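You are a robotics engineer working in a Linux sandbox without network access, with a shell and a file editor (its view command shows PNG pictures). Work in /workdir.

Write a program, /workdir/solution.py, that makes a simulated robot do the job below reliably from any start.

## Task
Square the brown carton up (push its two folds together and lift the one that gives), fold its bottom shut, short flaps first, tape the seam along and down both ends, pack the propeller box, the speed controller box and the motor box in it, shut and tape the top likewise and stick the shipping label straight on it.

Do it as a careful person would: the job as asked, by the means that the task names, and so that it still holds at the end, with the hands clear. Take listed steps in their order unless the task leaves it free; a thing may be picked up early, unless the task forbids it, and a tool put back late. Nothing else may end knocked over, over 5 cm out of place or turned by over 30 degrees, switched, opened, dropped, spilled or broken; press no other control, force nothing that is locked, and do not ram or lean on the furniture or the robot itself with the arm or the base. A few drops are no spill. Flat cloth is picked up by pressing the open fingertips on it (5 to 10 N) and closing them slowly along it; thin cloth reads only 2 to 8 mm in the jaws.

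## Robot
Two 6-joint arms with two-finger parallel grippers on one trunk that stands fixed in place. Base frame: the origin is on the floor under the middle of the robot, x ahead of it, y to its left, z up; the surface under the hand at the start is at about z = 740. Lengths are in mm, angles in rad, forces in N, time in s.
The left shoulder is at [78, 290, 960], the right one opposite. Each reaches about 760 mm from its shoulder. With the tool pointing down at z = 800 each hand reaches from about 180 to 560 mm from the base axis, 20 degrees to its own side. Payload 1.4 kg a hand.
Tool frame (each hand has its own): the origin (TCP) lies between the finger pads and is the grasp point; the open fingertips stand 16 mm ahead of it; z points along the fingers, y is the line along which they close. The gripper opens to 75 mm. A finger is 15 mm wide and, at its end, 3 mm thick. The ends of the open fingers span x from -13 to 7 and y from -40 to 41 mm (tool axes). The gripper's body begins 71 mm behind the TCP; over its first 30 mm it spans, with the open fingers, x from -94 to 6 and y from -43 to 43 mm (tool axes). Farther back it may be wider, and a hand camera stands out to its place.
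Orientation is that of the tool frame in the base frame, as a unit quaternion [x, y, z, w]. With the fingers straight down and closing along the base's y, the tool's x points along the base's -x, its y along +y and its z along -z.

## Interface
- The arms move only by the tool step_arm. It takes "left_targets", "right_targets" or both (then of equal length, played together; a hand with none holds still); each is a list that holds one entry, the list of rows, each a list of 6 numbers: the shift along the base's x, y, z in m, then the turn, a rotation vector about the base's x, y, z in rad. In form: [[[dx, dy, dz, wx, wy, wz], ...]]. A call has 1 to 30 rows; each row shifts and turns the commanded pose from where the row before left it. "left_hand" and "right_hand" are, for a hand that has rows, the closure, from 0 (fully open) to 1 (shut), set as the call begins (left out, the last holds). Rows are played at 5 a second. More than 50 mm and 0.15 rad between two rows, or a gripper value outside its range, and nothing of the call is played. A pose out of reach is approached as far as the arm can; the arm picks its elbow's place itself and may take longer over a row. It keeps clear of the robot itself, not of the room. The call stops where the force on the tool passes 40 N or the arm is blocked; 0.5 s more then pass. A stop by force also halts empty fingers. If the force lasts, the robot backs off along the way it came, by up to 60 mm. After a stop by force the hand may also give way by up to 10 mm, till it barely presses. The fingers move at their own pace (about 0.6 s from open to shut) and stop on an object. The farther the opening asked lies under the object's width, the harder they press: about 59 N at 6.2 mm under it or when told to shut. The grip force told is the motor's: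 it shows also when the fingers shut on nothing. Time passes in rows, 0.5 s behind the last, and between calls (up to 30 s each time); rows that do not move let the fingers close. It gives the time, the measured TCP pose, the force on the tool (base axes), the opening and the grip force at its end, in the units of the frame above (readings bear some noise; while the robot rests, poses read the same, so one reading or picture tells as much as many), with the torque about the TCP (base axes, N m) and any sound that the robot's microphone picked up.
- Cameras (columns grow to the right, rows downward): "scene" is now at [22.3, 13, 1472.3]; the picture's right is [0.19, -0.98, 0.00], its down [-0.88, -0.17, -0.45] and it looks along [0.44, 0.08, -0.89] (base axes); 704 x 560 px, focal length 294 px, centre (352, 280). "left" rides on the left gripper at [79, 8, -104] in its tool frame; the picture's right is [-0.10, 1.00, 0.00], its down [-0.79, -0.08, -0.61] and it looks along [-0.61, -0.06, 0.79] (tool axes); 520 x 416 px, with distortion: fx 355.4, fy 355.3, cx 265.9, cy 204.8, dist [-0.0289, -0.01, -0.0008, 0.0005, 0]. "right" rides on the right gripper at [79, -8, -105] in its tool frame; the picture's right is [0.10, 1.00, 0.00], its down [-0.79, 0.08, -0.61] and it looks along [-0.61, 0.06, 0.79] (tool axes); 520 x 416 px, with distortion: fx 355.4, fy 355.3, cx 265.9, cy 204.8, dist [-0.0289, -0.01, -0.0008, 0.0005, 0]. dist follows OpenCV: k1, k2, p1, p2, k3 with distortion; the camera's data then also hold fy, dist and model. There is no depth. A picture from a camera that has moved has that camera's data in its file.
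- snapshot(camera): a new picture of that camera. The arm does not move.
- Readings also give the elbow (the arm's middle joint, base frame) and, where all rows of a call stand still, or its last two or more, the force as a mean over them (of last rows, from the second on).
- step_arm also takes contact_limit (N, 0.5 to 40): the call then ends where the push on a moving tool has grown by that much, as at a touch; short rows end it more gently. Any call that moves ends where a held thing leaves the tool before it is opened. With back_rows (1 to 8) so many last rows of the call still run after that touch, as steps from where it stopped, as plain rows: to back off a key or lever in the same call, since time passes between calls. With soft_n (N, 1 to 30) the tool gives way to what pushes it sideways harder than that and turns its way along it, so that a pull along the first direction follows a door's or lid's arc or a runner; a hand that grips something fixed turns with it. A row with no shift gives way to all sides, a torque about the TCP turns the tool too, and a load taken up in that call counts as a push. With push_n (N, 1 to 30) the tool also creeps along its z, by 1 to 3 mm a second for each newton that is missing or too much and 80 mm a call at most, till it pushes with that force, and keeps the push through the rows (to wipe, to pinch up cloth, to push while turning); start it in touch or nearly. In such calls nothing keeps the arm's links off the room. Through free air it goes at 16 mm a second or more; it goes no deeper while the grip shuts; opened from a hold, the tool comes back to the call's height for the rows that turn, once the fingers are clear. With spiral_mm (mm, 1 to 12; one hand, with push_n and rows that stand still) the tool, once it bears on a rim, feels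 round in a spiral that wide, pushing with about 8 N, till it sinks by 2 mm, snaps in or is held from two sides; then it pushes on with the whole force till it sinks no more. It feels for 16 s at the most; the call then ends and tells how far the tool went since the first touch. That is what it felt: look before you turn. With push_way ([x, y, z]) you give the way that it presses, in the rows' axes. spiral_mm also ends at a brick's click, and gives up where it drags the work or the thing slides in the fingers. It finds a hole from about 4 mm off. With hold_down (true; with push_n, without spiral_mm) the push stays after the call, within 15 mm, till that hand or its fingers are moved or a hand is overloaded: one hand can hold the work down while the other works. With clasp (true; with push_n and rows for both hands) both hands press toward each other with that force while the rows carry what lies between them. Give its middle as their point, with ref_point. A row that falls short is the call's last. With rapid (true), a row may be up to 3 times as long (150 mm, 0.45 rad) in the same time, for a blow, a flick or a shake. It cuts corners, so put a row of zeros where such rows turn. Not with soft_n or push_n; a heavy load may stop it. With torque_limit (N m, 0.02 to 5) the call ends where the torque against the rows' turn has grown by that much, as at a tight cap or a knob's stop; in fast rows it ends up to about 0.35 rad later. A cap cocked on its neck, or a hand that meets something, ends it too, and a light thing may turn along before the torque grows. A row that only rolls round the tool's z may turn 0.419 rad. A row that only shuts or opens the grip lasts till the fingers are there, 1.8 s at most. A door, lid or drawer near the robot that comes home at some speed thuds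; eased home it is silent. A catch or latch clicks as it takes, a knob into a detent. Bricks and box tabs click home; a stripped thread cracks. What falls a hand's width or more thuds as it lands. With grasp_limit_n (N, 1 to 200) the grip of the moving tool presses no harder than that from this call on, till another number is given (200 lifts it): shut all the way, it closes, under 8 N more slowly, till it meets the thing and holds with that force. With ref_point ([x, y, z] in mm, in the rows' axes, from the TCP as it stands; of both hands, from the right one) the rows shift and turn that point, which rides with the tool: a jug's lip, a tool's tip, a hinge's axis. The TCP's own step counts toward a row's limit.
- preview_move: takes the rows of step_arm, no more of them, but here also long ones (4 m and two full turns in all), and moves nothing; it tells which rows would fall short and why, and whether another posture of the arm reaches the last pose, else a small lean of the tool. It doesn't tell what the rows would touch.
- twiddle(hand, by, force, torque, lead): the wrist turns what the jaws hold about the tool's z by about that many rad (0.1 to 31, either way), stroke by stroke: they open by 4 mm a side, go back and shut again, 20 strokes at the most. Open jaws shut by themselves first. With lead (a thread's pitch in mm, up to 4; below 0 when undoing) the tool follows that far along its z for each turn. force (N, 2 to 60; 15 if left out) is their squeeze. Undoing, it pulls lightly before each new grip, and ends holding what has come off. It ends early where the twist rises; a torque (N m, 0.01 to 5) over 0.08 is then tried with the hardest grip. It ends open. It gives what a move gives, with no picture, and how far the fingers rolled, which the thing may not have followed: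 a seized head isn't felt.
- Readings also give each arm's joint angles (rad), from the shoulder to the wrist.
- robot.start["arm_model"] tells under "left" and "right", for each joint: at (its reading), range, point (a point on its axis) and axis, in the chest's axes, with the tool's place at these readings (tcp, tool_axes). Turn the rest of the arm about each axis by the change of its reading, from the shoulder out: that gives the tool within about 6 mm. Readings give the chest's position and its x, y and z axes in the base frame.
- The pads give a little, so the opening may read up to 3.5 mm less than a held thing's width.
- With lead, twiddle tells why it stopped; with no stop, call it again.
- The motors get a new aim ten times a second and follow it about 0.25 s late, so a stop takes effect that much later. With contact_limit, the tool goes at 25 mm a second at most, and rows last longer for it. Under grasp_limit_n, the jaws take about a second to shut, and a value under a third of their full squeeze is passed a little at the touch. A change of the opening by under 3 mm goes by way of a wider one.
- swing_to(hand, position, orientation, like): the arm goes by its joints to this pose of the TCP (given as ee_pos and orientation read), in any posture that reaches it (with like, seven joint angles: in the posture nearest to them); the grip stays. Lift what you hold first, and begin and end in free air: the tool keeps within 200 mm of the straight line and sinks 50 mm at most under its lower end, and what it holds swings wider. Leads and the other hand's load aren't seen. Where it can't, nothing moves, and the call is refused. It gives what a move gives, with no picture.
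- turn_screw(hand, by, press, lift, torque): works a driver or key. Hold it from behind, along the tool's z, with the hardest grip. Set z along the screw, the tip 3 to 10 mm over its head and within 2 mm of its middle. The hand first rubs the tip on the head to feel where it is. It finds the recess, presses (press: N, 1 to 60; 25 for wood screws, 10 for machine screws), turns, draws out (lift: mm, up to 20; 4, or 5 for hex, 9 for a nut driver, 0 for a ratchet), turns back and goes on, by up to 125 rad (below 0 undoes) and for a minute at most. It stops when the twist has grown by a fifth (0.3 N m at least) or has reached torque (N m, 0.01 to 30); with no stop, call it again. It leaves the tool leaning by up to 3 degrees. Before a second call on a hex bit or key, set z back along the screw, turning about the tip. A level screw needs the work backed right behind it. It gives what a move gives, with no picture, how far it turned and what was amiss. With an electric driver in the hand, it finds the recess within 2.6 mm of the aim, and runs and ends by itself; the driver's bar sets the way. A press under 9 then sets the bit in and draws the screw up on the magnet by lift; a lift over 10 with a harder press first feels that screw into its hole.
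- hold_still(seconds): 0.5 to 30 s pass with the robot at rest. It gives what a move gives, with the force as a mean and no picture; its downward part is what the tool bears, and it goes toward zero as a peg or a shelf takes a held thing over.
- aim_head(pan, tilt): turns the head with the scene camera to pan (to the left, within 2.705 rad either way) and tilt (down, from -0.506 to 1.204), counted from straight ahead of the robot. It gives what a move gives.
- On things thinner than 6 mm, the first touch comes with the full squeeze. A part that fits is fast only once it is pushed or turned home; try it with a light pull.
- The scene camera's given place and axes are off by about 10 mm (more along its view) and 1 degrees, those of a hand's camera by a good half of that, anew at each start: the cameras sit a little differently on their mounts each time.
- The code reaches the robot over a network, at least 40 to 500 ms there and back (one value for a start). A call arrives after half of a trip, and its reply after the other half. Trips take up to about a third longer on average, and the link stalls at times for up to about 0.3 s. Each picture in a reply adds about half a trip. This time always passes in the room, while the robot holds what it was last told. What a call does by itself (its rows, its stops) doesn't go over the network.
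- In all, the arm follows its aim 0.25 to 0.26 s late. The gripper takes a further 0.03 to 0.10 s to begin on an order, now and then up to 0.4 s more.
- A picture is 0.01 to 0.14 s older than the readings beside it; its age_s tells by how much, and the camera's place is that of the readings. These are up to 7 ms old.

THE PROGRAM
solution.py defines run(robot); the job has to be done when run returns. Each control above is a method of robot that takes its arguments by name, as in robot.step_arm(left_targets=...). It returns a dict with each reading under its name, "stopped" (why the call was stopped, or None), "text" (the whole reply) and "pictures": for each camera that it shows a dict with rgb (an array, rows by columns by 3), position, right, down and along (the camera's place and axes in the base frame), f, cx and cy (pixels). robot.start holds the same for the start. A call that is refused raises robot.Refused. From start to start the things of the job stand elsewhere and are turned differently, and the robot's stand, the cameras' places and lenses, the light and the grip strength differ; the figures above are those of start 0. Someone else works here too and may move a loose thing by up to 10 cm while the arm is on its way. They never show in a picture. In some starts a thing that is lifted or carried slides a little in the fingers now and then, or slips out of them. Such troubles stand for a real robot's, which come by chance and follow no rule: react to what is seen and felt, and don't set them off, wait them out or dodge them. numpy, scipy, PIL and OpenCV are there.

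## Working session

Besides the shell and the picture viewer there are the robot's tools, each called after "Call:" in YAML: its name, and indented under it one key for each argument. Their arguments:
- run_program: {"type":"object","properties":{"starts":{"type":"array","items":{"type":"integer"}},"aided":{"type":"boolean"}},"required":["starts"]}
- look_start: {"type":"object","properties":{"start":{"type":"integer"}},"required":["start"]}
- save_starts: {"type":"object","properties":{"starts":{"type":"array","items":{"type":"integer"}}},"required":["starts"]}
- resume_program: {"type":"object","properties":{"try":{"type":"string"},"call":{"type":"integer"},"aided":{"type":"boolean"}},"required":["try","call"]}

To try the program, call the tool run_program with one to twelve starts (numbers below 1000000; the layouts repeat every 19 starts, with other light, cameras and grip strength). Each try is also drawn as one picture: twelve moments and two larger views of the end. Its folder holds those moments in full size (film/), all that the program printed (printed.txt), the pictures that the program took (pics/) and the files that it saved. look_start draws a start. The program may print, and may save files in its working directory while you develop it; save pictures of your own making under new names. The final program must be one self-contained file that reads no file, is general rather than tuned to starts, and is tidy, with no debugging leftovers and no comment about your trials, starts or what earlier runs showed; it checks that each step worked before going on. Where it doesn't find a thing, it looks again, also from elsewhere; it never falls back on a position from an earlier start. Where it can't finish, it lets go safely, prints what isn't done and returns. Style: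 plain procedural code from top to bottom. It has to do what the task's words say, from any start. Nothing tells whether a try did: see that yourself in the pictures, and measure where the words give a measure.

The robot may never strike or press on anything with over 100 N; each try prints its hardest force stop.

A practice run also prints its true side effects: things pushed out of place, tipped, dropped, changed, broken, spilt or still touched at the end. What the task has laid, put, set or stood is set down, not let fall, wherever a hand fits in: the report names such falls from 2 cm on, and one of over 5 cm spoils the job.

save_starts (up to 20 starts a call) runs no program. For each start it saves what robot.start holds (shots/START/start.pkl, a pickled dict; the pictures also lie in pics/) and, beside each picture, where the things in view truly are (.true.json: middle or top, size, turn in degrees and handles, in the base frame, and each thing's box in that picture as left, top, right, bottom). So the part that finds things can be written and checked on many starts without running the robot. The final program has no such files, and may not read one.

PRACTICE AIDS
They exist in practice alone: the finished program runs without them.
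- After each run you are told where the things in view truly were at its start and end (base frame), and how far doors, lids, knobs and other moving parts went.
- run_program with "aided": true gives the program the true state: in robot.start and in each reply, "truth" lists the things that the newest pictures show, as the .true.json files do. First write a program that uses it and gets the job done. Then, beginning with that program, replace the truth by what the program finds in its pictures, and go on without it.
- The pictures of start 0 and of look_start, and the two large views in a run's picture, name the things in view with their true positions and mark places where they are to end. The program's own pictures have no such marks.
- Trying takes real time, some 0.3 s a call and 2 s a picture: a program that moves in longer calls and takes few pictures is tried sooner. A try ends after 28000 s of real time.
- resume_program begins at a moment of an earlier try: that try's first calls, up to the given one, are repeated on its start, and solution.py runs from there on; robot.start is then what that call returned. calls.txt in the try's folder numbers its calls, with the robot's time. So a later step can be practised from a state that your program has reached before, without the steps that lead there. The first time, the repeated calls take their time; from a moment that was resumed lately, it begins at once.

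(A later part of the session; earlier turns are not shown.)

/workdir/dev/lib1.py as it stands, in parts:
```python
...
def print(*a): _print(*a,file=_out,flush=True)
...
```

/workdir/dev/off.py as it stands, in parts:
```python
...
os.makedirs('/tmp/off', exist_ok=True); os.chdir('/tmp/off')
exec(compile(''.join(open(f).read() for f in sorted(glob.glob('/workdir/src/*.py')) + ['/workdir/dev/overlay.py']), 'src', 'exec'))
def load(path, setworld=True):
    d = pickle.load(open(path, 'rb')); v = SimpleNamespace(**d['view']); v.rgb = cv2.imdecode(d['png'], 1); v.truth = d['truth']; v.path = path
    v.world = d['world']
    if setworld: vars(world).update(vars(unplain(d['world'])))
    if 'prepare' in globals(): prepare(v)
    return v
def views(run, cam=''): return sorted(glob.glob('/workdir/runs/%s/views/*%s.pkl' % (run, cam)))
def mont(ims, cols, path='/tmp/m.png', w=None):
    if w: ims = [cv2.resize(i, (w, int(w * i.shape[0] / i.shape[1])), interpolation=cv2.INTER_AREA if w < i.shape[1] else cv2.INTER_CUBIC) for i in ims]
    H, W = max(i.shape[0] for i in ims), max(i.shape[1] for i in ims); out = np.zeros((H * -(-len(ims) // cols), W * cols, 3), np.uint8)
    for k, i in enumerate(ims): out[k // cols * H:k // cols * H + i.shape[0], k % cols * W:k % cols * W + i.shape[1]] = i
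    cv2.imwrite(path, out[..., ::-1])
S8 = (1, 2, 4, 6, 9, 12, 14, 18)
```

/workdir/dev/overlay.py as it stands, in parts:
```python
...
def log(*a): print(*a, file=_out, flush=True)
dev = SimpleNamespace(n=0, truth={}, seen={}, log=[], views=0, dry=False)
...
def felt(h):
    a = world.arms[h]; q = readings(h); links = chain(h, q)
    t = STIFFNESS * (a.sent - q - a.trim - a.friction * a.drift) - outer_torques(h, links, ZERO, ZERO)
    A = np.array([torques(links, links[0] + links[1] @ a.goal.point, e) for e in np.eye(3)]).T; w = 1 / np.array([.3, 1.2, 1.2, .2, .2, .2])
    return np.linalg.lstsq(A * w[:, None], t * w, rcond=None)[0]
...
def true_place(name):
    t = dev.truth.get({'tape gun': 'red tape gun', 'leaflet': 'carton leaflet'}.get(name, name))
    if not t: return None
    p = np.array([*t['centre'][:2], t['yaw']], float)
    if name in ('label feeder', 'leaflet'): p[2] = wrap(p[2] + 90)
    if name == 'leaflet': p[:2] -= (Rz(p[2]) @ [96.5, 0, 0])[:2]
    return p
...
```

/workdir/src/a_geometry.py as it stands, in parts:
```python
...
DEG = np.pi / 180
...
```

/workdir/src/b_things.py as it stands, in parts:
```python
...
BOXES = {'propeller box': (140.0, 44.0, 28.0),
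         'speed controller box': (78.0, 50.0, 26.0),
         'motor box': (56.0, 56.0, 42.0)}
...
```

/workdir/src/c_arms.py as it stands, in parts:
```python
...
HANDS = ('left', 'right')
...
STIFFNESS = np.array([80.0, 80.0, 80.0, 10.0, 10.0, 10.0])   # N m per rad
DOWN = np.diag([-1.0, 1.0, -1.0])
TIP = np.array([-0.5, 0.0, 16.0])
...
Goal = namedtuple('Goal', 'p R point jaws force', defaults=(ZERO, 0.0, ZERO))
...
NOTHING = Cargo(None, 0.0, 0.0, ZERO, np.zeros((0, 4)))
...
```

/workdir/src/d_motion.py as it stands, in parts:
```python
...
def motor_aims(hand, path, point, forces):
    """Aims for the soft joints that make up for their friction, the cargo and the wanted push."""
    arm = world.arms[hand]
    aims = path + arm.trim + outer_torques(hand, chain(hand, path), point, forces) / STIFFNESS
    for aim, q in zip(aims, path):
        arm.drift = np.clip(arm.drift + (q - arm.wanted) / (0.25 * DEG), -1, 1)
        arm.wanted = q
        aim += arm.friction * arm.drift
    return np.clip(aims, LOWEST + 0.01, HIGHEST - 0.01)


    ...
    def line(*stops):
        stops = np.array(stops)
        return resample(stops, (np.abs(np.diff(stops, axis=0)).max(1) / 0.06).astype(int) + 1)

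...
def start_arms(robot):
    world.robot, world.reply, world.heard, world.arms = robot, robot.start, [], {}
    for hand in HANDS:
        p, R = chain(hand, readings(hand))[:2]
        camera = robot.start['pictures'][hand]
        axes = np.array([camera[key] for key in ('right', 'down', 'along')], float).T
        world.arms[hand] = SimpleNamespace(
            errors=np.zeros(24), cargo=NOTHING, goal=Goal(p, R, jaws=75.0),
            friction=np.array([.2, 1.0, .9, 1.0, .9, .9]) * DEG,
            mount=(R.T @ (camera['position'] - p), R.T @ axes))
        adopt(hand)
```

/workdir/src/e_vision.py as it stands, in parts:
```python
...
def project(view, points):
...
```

View /tmp/m.png

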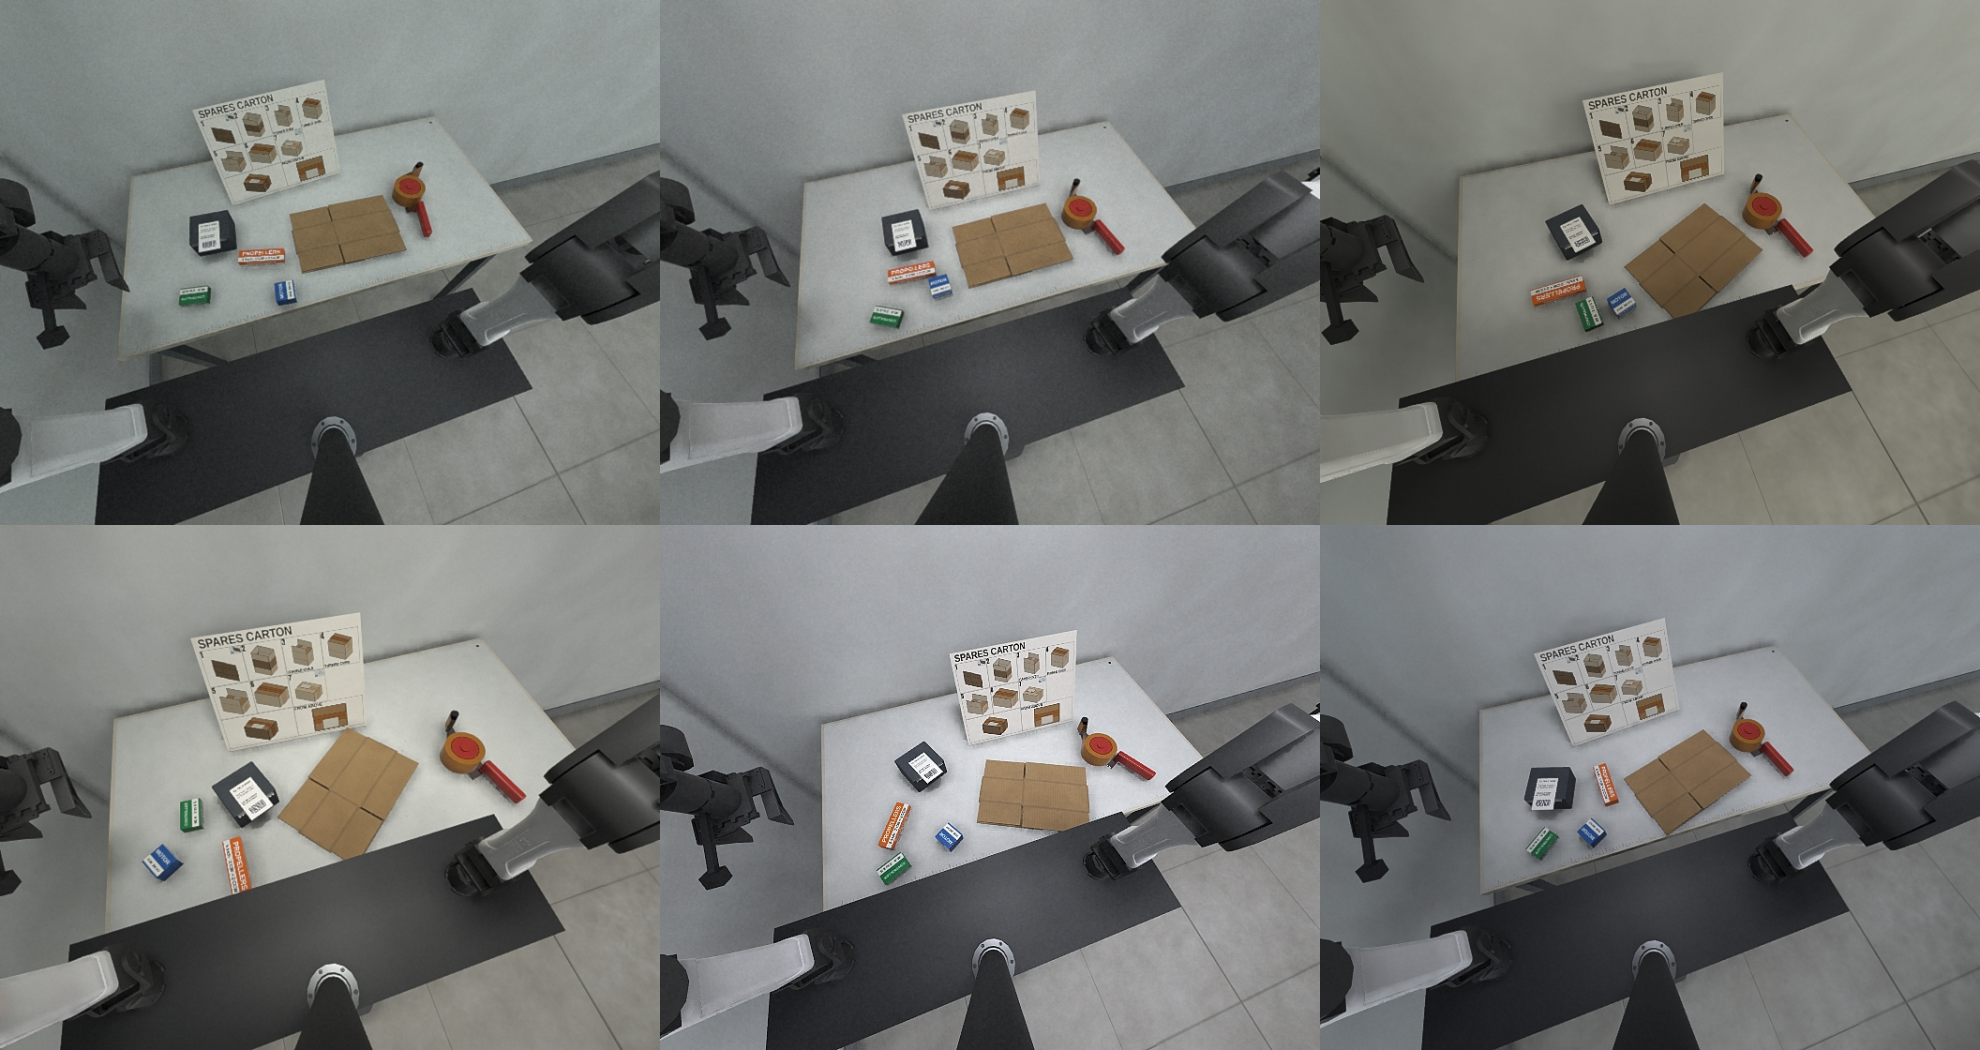

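View /tmp/m2.png

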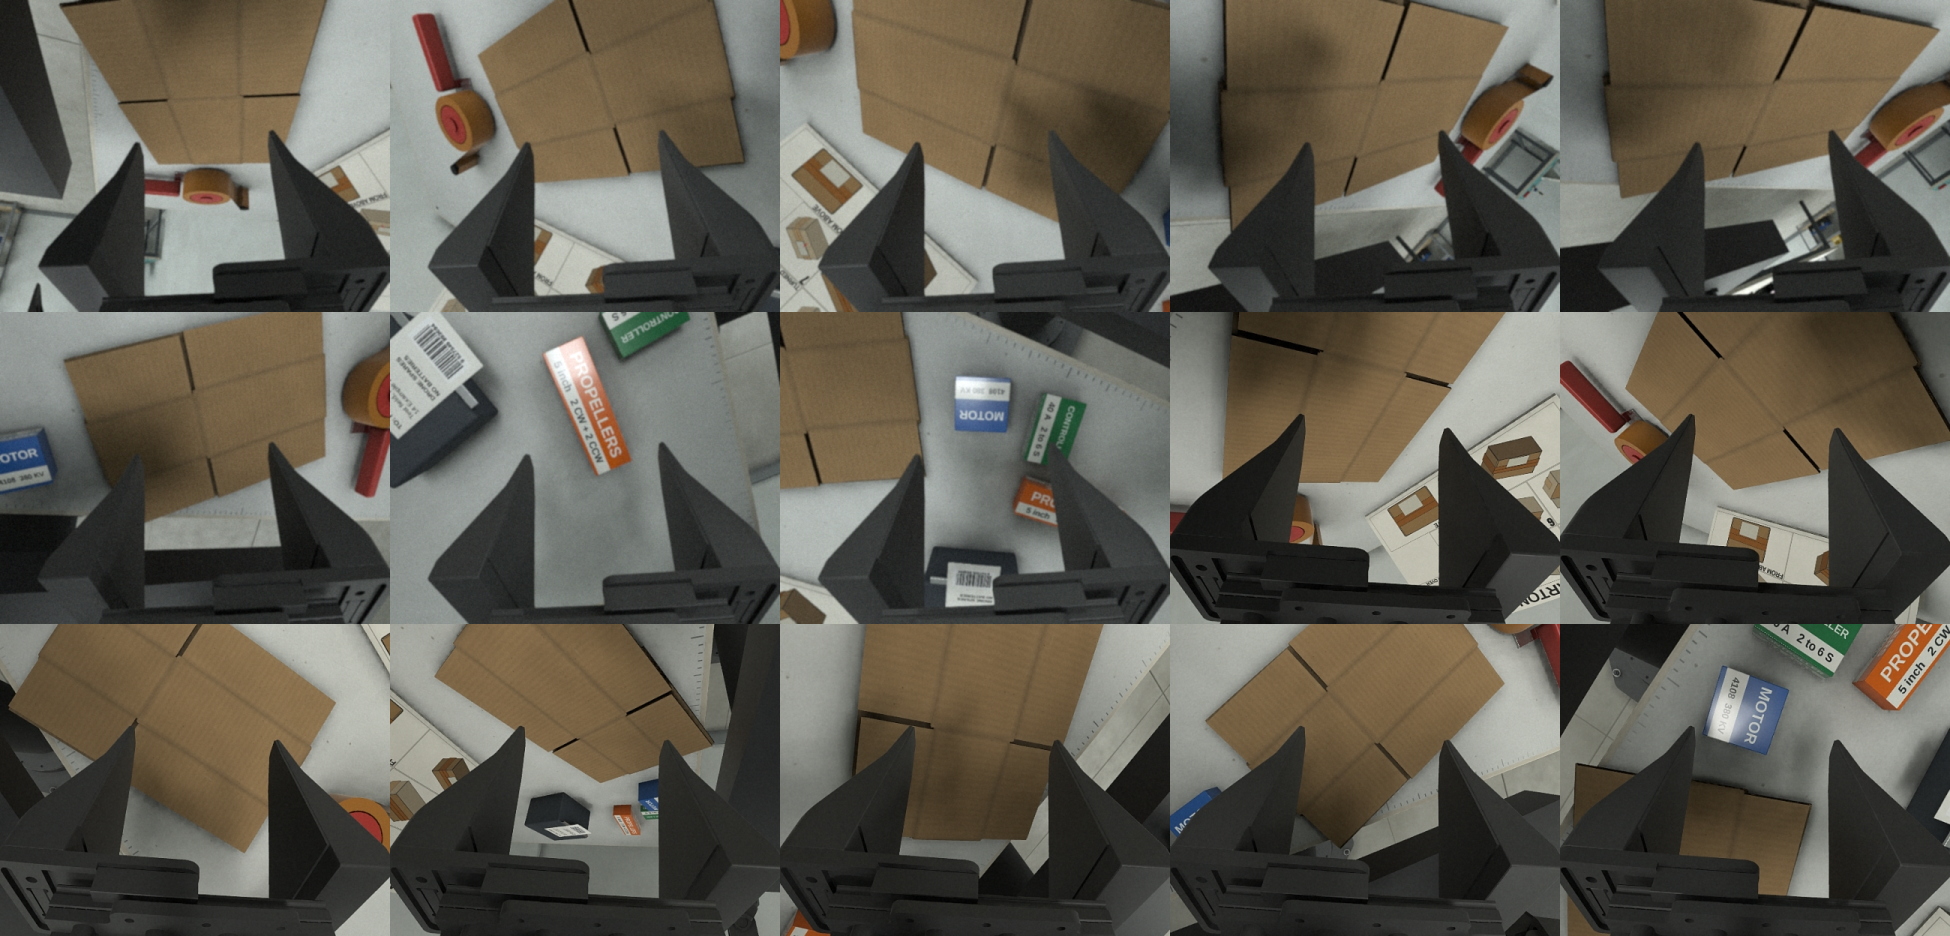

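```bash
cd /workdir && cat > /tmp/t.py <<'EOF'
exec(open('/workdir/dev/off.py').read())
np.set_printoptions(precision=2)
for s in S8:
    L = pickle.load(open('/workdir/runs/042_start%d/log.pkl' % s, 'rb'))
    for h in HANDS:
        X, D = [], []
        for i, (n, name, kw, r, st) in enumerate(L):
            if name == 'step_arm' and h + '_targets' in kw and i + 1 < len(L) and L[i + 1][1] == 'snapshot':
                q = np.array(r[h + '_joint angles'])[[0, 1, 3, 4, 5, 6]]; sent, wanted, drift, trim, _ = st[h]
                X.append((sent - q) / DEG); D.append(drift)
        X, D = np.array(X), np.array(D); out = []
        for j in range(6):
            ok = np.abs(D[:, j]) > .99; A = np.c_[D[ok, j], np.ones(ok.sum())]; c = np.linalg.lstsq(A, X[ok, j], rcond=None)[0]
            out.append('%.2f%+.2f(%.2f)' % (c[0], c[1], np.std(X[ok, j] - A @ c)))
        print(s, h[0], len(X), ' '.join(out))
EOF
python3 /tmp/t.py
```

```text
1 l 17 0.24+0.02(0.14) 1.39-0.14(0.27) 0.88-0.02(0.30) 0.70-0.05(0.31) 0.60-0.00(0.23) 0.51+0.03(0.10)
1 r 16 0.18+0.15(0.11) 0.99-0.01(0.35) 0.80-0.31(0.26) 0.68+0.25(0.36) 0.77-0.03(0.37) 0.55-0.06(0.23)
2 l 17 0.11-0.06(0.15) 1.38-0.08(0.29) 0.76-0.19(0.37) 0.66+0.02(0.27) 0.60+0.10(0.23) 0.53-0.00(0.12)
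2 r 16 0.13-0.01(0.21) 0.94+0.09(0.31) 0.93-0.42(0.22) 0.57+0.20(0.39) 0.69-0.02(0.22) 0.49-0.02(0.26)
4 l 17 0.21+0.09(0.17) 1.31-0.03(0.24) 1.02-0.31(0.28) 0.70-0.07(0.47) 0.71+0.01(0.19) 0.69-0.01(0.17)
4 r 16 0.26+0.09(0.20) 0.86+0.03(0.35) 0.81-0.13(0.29) 0.52+0.03(0.25) 0.65-0.10(0.22) 0.51+0.19(0.25)
6 l 17 0.20-0.06(0.16) 1.09-0.13(0.39) 0.77+0.03(0.16) 0.69-0.15(0.18) 0.59+0.04(0.21) 0.52-0.02(0.14)
6 r 15 0.39+0.02(0.10) 0.73+0.02(0.30) 0.78-0.12(0.19) 0.59+0.02(0.21) 0.71-0.01(0.28) 0.45+0.03(0.16)
9 l 17 0.22+0.09(0.17) 1.35-0.04(0.29) 0.69-0.06(0.37) 0.63-0.24(0.31) 0.74-0.00(0.22) 0.60+0.05(0.21)
9 r 16 0.31+0.04(0.22) 0.72+0.05(0.36) 0.79-0.06(0.36) 0.66-0.06(0.22) 0.81-0.10(0.32) 0.68+0.10(0.22)
12 l 17 0.22-0.09(0.13) 1.32+0.07(0.30) 0.82-0.24(0.23) 0.78+0.04(0.15) 0.71-0.03(0.25) 0.61+0.05(0.14)
12 r 16 0.26-0.03(0.17) 0.79+0.04(0.32) 0.67-0.20(0.20) 0.46+0.07(0.26) 0.72+0.00(0.32) 0.47+0.03(0.18)
14 l 16 0.21-0.02(0.17) 1.32-0.14(0.30) 0.80-0.18(0.27) 0.81+0.09(0.31) 0.74-0.04(0.18) 0.63-0.05(0.16)
14 r 16 0.18-0.10(0.14) 0.96+0.22(0.29) 0.87-0.33(0.20) 0.60-0.01(0.26) 0.70-0.05(0.26) 0.58-0.02(0.35)
18 l 17 0.17+0.04(0.19) 1.43-0.13(0.32) 0.76-0.33(0.38) 0.74+0.16(0.43) 0.69-0.06(0.18) 0.61-0.01(0.14)
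18 r 16 0.37+0.19(0.18) 0.93-0.00(0.38) 0.79-0.17(0.32) 0.73-0.05(0.26) 0.82-0.06(0.40) 0.56+0.24(0.27)
```

```bash
cd /workdir && python3 - <<'EOF'
import re
s=open('src/d_motion.py').read()
s=s.replace("""            errors=np.zeros(24), cargo=NOTHING, goal=Goal(p, R, jaws=75.0),
            friction=np.array([.2, 1.0, .9, 1.0, .9, .9]) * DEG,
""","""            errors=np.zeros(24), cargo=NOTHING, goal=Goal(p, R, jaws=75.0),
""").replace("arm.friction * arm.drift","FRICTION[hand] * arm.drift")
open('src/d_motion.py','w').write(s)
s=open('src/c_arms.py').read()
s=s.replace("DOWN = np.diag","""FRICTION = {'left': np.array([.2, 1.3, .85, .75, .7, .6]) * DEG,   # the lag that it causes
            'right': np.array([.25, .9, .85, .65, .75, .55]) * DEG}
DOWN = np.diag""")
open('src/c_arms.py','w').write(s)
s=open('dev/overlay.py').read().replace("a.friction *","FRICTION[h] *"); open('dev/overlay.py','w').write(s)
EOF
cat > /tmp/t.py <<'EOF'
exec(open('/workdir/dev/off.py').read())
import matplotlib
EOF
python3 /tmp/t.py; cat > /tmp/t.py <<'EOF'
exec(open('/workdir/dev/off.py').read())
np.set_printoptions(precision=2)
for s in S8:
    for cam in ('scene','left','right'):
        W=[]
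        for p in views('042_start%d'%s,cam):
            v=load(p); im=v.rgb[::4,::4].reshape(-1,3).astype(float); l=im.sum(1)
            ch=np.log((im[:,[0,2]]+4)/(im[:,1:2]+4)); ok=(l>np.percentile(l,60))&(np.abs(ch[:,0]-ch[:,1])<0.25)
            w=np.median(im[ok],0); W.append([w[1],np.log(w[0]/w[1]),np.log(w[2]/w[1]),np.percentile(im[:,1],95),im[:,1].mean()])
        W=np.array(W); print(s,cam[0],np.median(W,0),W.std(0))
v=load(views('042_start1','scene')[0])
for t in v.truth.values():
    if 'carton ' not in t['name'] or 'leaf' in t['name']: print({k:x for k,x in t.items() if k!='box'})
EOF
python3 /tmp/t.py
```

```text
1 s [152.    -0.05  -0.02 170.5  113.34] [0.   0.   0.   0.5  1.02]
1 l [161.5   -0.01  -0.02 183.5  101.26] [ 8.73  0.    0.   11.36  8.58]
1 r [175.5    0.    -0.04 189.   111.67] [7.4  0.   0.   7.06 5.31]
2 s [152.    -0.03  -0.   179.5  115.34] [0.   0.   0.   0.5  0.73]
2 l [154.     0.01  -0.06 169.5   94.66] [ 8.18  0.01  0.   15.14  9.07]
2 r [185.     0.03  -0.05 204.   115.3 ] [7.39 0.   0.   5.64 5.89]
4 s [143.5   -0.    -0.06 156.5  104.46] [0.5 0.  0.  1.5 0.7]
4 l [153.5   -0.04  -0.03 177.    98.85] [11.7   0.01  0.01 10.18  9.4 ]
4 r [156.    -0.01  -0.05 173.    83.35] [13.07  0.    0.01  9.83  6.74]
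6 s [162.5   -0.01  -0.03 193.5  122.65] [3.5  0.   0.   3.5  3.93]
6 l [205.5   -0.02  -0.07 223.   118.38] [18.33  0.01  0.01 18.14 15.51]
6 r [224.    -0.03  -0.03 246.   126.01] [15.67  0.    0.01 13.29 13.25]
9 s [167.    -0.02   0.03 205.   130.05] [0.   0.   0.   1.   0.92]
9 l [210.5   -0.03   0.02 237.   130.18] [21.42  0.01  0.01 12.66 14.23]
9 r [195.    -0.04   0.   212.   113.93] [16.03  0.01  0.01 15.11 10.7 ]
12 s [144.    -0.04   0.03 165.5  106.58] [0.   0.   0.   1.5  0.82]
12 l [151.     0.02   0.   174.5   95.68] [15.64  0.01  0.01 12.65  9.5 ]
12 r [150.5    0.04  -0.04 168.    90.89] [11.75  0.    0.   11.51  6.77]
14 s [165.    -0.02   0.01 205.5  126.25] [1.   0.   0.   0.5  0.36]
14 l [165.    -0.02  -0.03 190.   108.24] [17.93  0.    0.   12.08  7.17]
14 r [206.    -0.    -0.02 230.   122.37] [13.45  0.    0.    9.88  5.85]
18 s [187.5   -0.04  -0.02 228.   139.45] [2.5  0.   0.   2.   2.91]
18 l [216.    -0.02   0.   239.5  131.87] [12.86  0.    0.   15.44 12.36]
18 r [212.5    0.    -0.05 226.5  127.31] [9.37 0.01 0.01 9.26 9.91]
{'name': 'brown carton', 'centre': [496.0, -140.0, 742.0], 'size': [210.0, 96.0, 4.0], 'yaw': -93.0, 'tilt': 0, 'foot_top_z': [740.0, 743.0]}
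{'name': 'propeller box', 'centre': [469.0, 75.0, 754.0], 'size': [140.0, 44.0, 28.0], 'yaw': -103.0, 'tilt': 0, 'foot_top_z': [740.0, 768.0]}
{'name': 'speed controller box', 'centre': [396.0, 284.0, 753.0], 'size': [78.0, 50.0, 26.0], 'yaw': 81.0, 'tilt': 0, 'foot_top_z': [740.0, 766.0]}
{'name': 'motor box', 'centre': [327.0, 28.0, 761.0], 'size': [56.0, 56.0, 42.0], 'yaw': -6.0, 'tilt': 0, 'foot_top_z': [740.0, 782.0]}
{'name': 'shipping label', 'centre': [550.0, 207.0, 815.0], 'size': [60.0, 100.0, 0.0], 'yaw': -93.0, 'tilt': 0, 'foot_top_z': [814.0, 816.0]}
{'name': 'label feeder', 'centre': [583.0, 205.0, 777.0], 'size': [120.0, 118.0, 75.0], 'yaw': -93.0, 'tilt': 0, 'foot_top_z': [740.0, 815.0]}Traceback (most recent call last):
  File "/tmp/t.py", line 2, in <module>
    import matplotlib
ModuleNotFoundError: No module named 'matplotlib'
```

```bash
cd /workdir && ls shots | tr '\n' ' '; python3 - <<'EOF'
import json,glob,collections
S=collections.defaultdict(set)
for f in glob.glob('shots/*/pics/*.true.json'):
    d=json.load(open(f)); d=d if isinstance(d,list) else d.get('things',d)
    for t in d:
        if 'size' in t and 'flap' not in t['name'] and 'wall' not in t['name']: S[t['name']].add(tuple(t['size']))
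for k,v in S.items(): print(k,sorted(v))
EOF
cat > /tmp/t.py <<'EOF'
exec(open('/workdir/dev/off.py').read())
np.set_printoptions(precision=2)
rows=[]
for s in (1,6,12):
    vs=[load(p) for p in views('042_start%d'%s)]
    T={}
    for v in vs: T.update(v.truth)
    dev.truth=T
    v=vs[0]; ims=[]
    for n in (*BOXES,'tape gun','label feeder','leaflet'):
        p=true_place(n); c=project(v,np.r_[p[:2]+(n=='leaflet')*np.array([95,0]),770+(n=='leaflet')*100]); r=40 if n in BOXES else 60 if n!='leaflet' else 100
        ims.append(cv2.resize(cv2.getRectSubPix(v.rgb,(2*r,2*r),tuple(c)),(320,320),interpolation=cv2.INTER_CUBIC))
    rows+=ims
mont(rows,6)
EOF
python3 /tmp/t.py
```

```text
0 1 10 11 12 13 14 15 16 17 18 2 3 4 5 6 7 8 9 brown carton [(210.0, 96.0, 4.0)]
propeller box [(140.0, 44.0, 28.0)]
brown carton inside [(198.0, 128.0)]
speed controller box [(78.0, 50.0, 26.0)]
motor box [(56.0, 56.0, 42.0)]
shipping label [(60.0, 100.0, 0.0)]
label feeder [(120.0, 118.0, 75.0)]
carton leaflet [(420.0, 193.0, 265.0)]
red tape gun [(307.0, 125.0, 58.0)]
```

View /tmp/m.png

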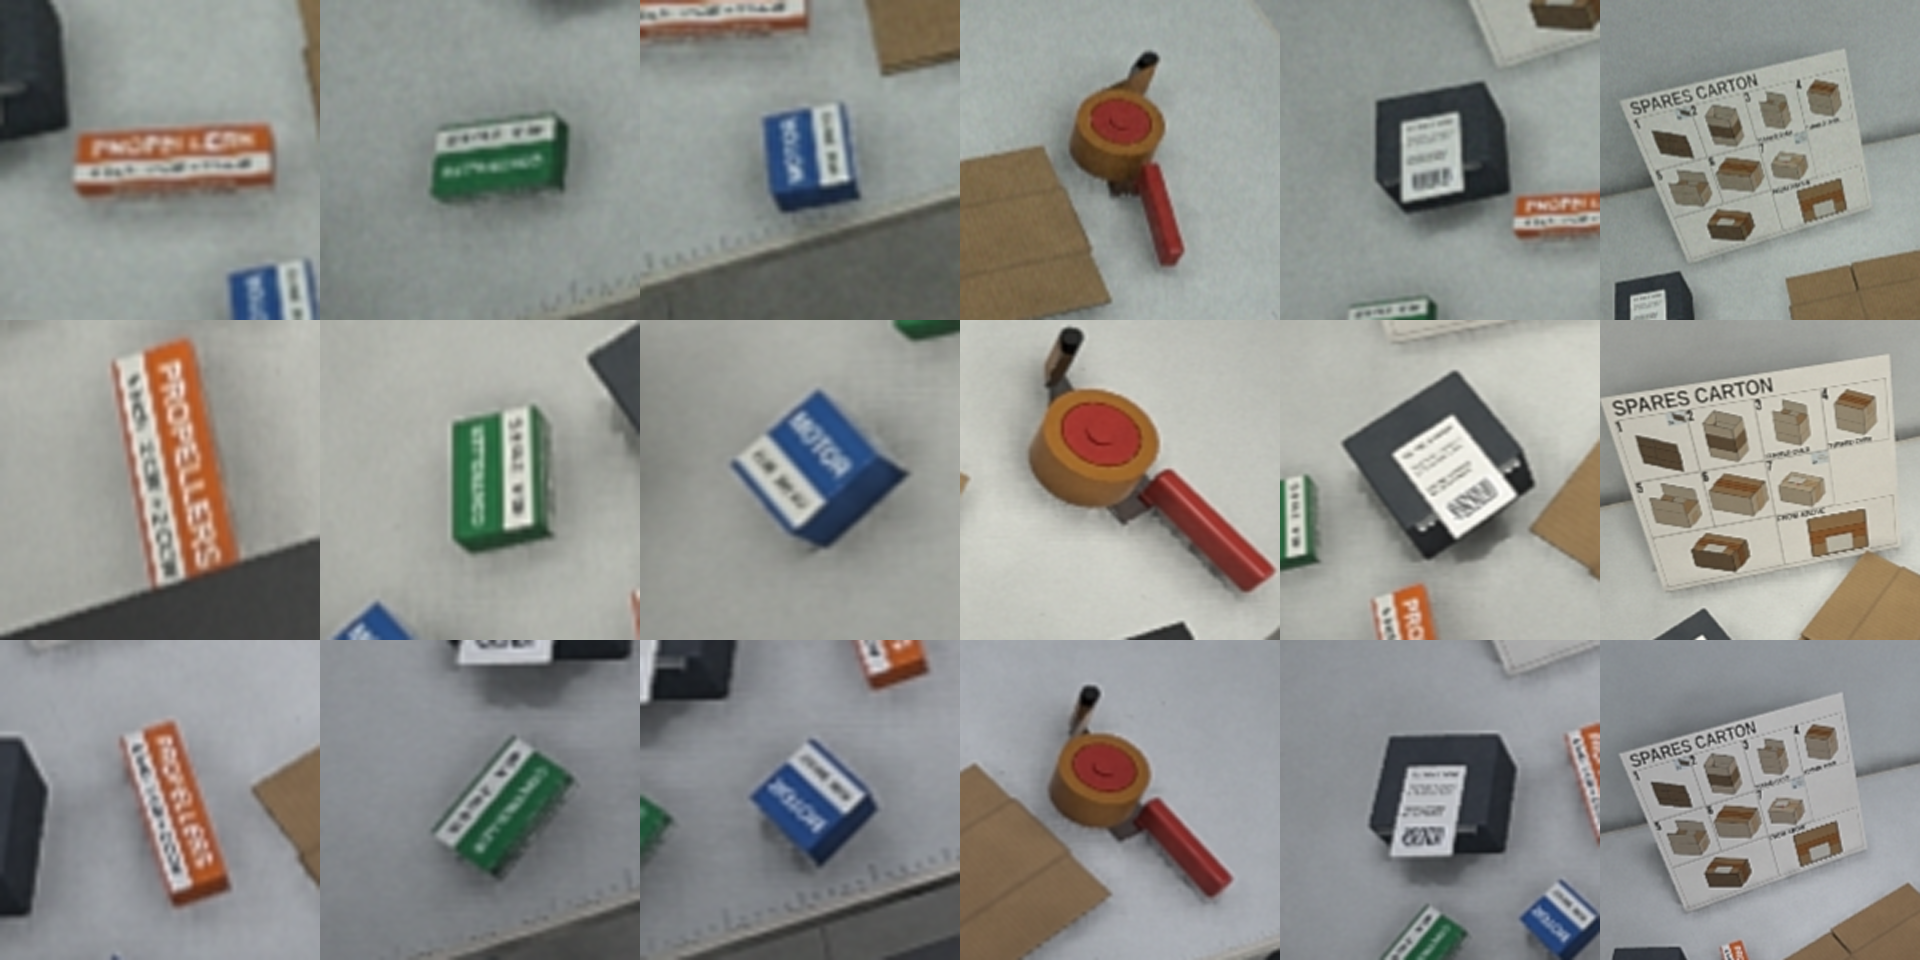

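```bash
cd /workdir && cat > /tmp/t.py <<'EOF'
exec(open('/workdir/dev/off.py').read())
np.set_printoptions(precision=2)
H=np.zeros((2,400,400))
for s in S8:
    for p in views('042_start%d'%s):
        v=load(p); im=v.rgb[::4,::4].reshape(-1,3).astype(float); l=im.sum(1)
        ch=np.log((im[:,[0,2]]+4)/(im[:,1:2]+4)); ok=(l>np.percentile(l,60))&(np.abs(ch[:,0]-ch[:,1])<0.25)
        w=np.median(im[ok],0); I=cv2.GaussianBlur(v.rgb.astype(np.float32),(0,0),.8).reshape(-1,3)/w; I=I[I.max(1)>.2]
        a=np.log((I[:,0]+.03)/(I[:,1]+.03)); b=np.log((I[:,1]+.03)/(I[:,2]+.03))
        H[int(v.camera!='scene')]+=np.histogram2d(b,a,400,[[-1,1.5],[-1.25,1.25+.0]])[0]
ims=[]
for h in H:
    im=cv2.applyColorMap((255*np.log1p(h)/np.log1p(h).max()).astype(np.uint8),cv2.COLORMAP_INFERNO)[...,::-1]; im=cv2.resize(im,(800,800),interpolation=0).copy()
    for t in np.arange(-1.25,1.6,.25):
        x=int((t+1.25)*320); y=int((t+1)*320); cv2.line(im,(x,0),(x,800),(70,70,70)); cv2.line(im,(0,y),(800,y),(70,70,70)); cv2.putText(im,'%.2f'%t,(x,12),0,.4,(255,255,255)); cv2.putText(im,'%.2f'%t,(0,y),0,.4,(255,255,255))
    ims.append(im)
mont(ims,2,w=700)
EOF
python3 /tmp/t.py
```

```text
(no output)
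```

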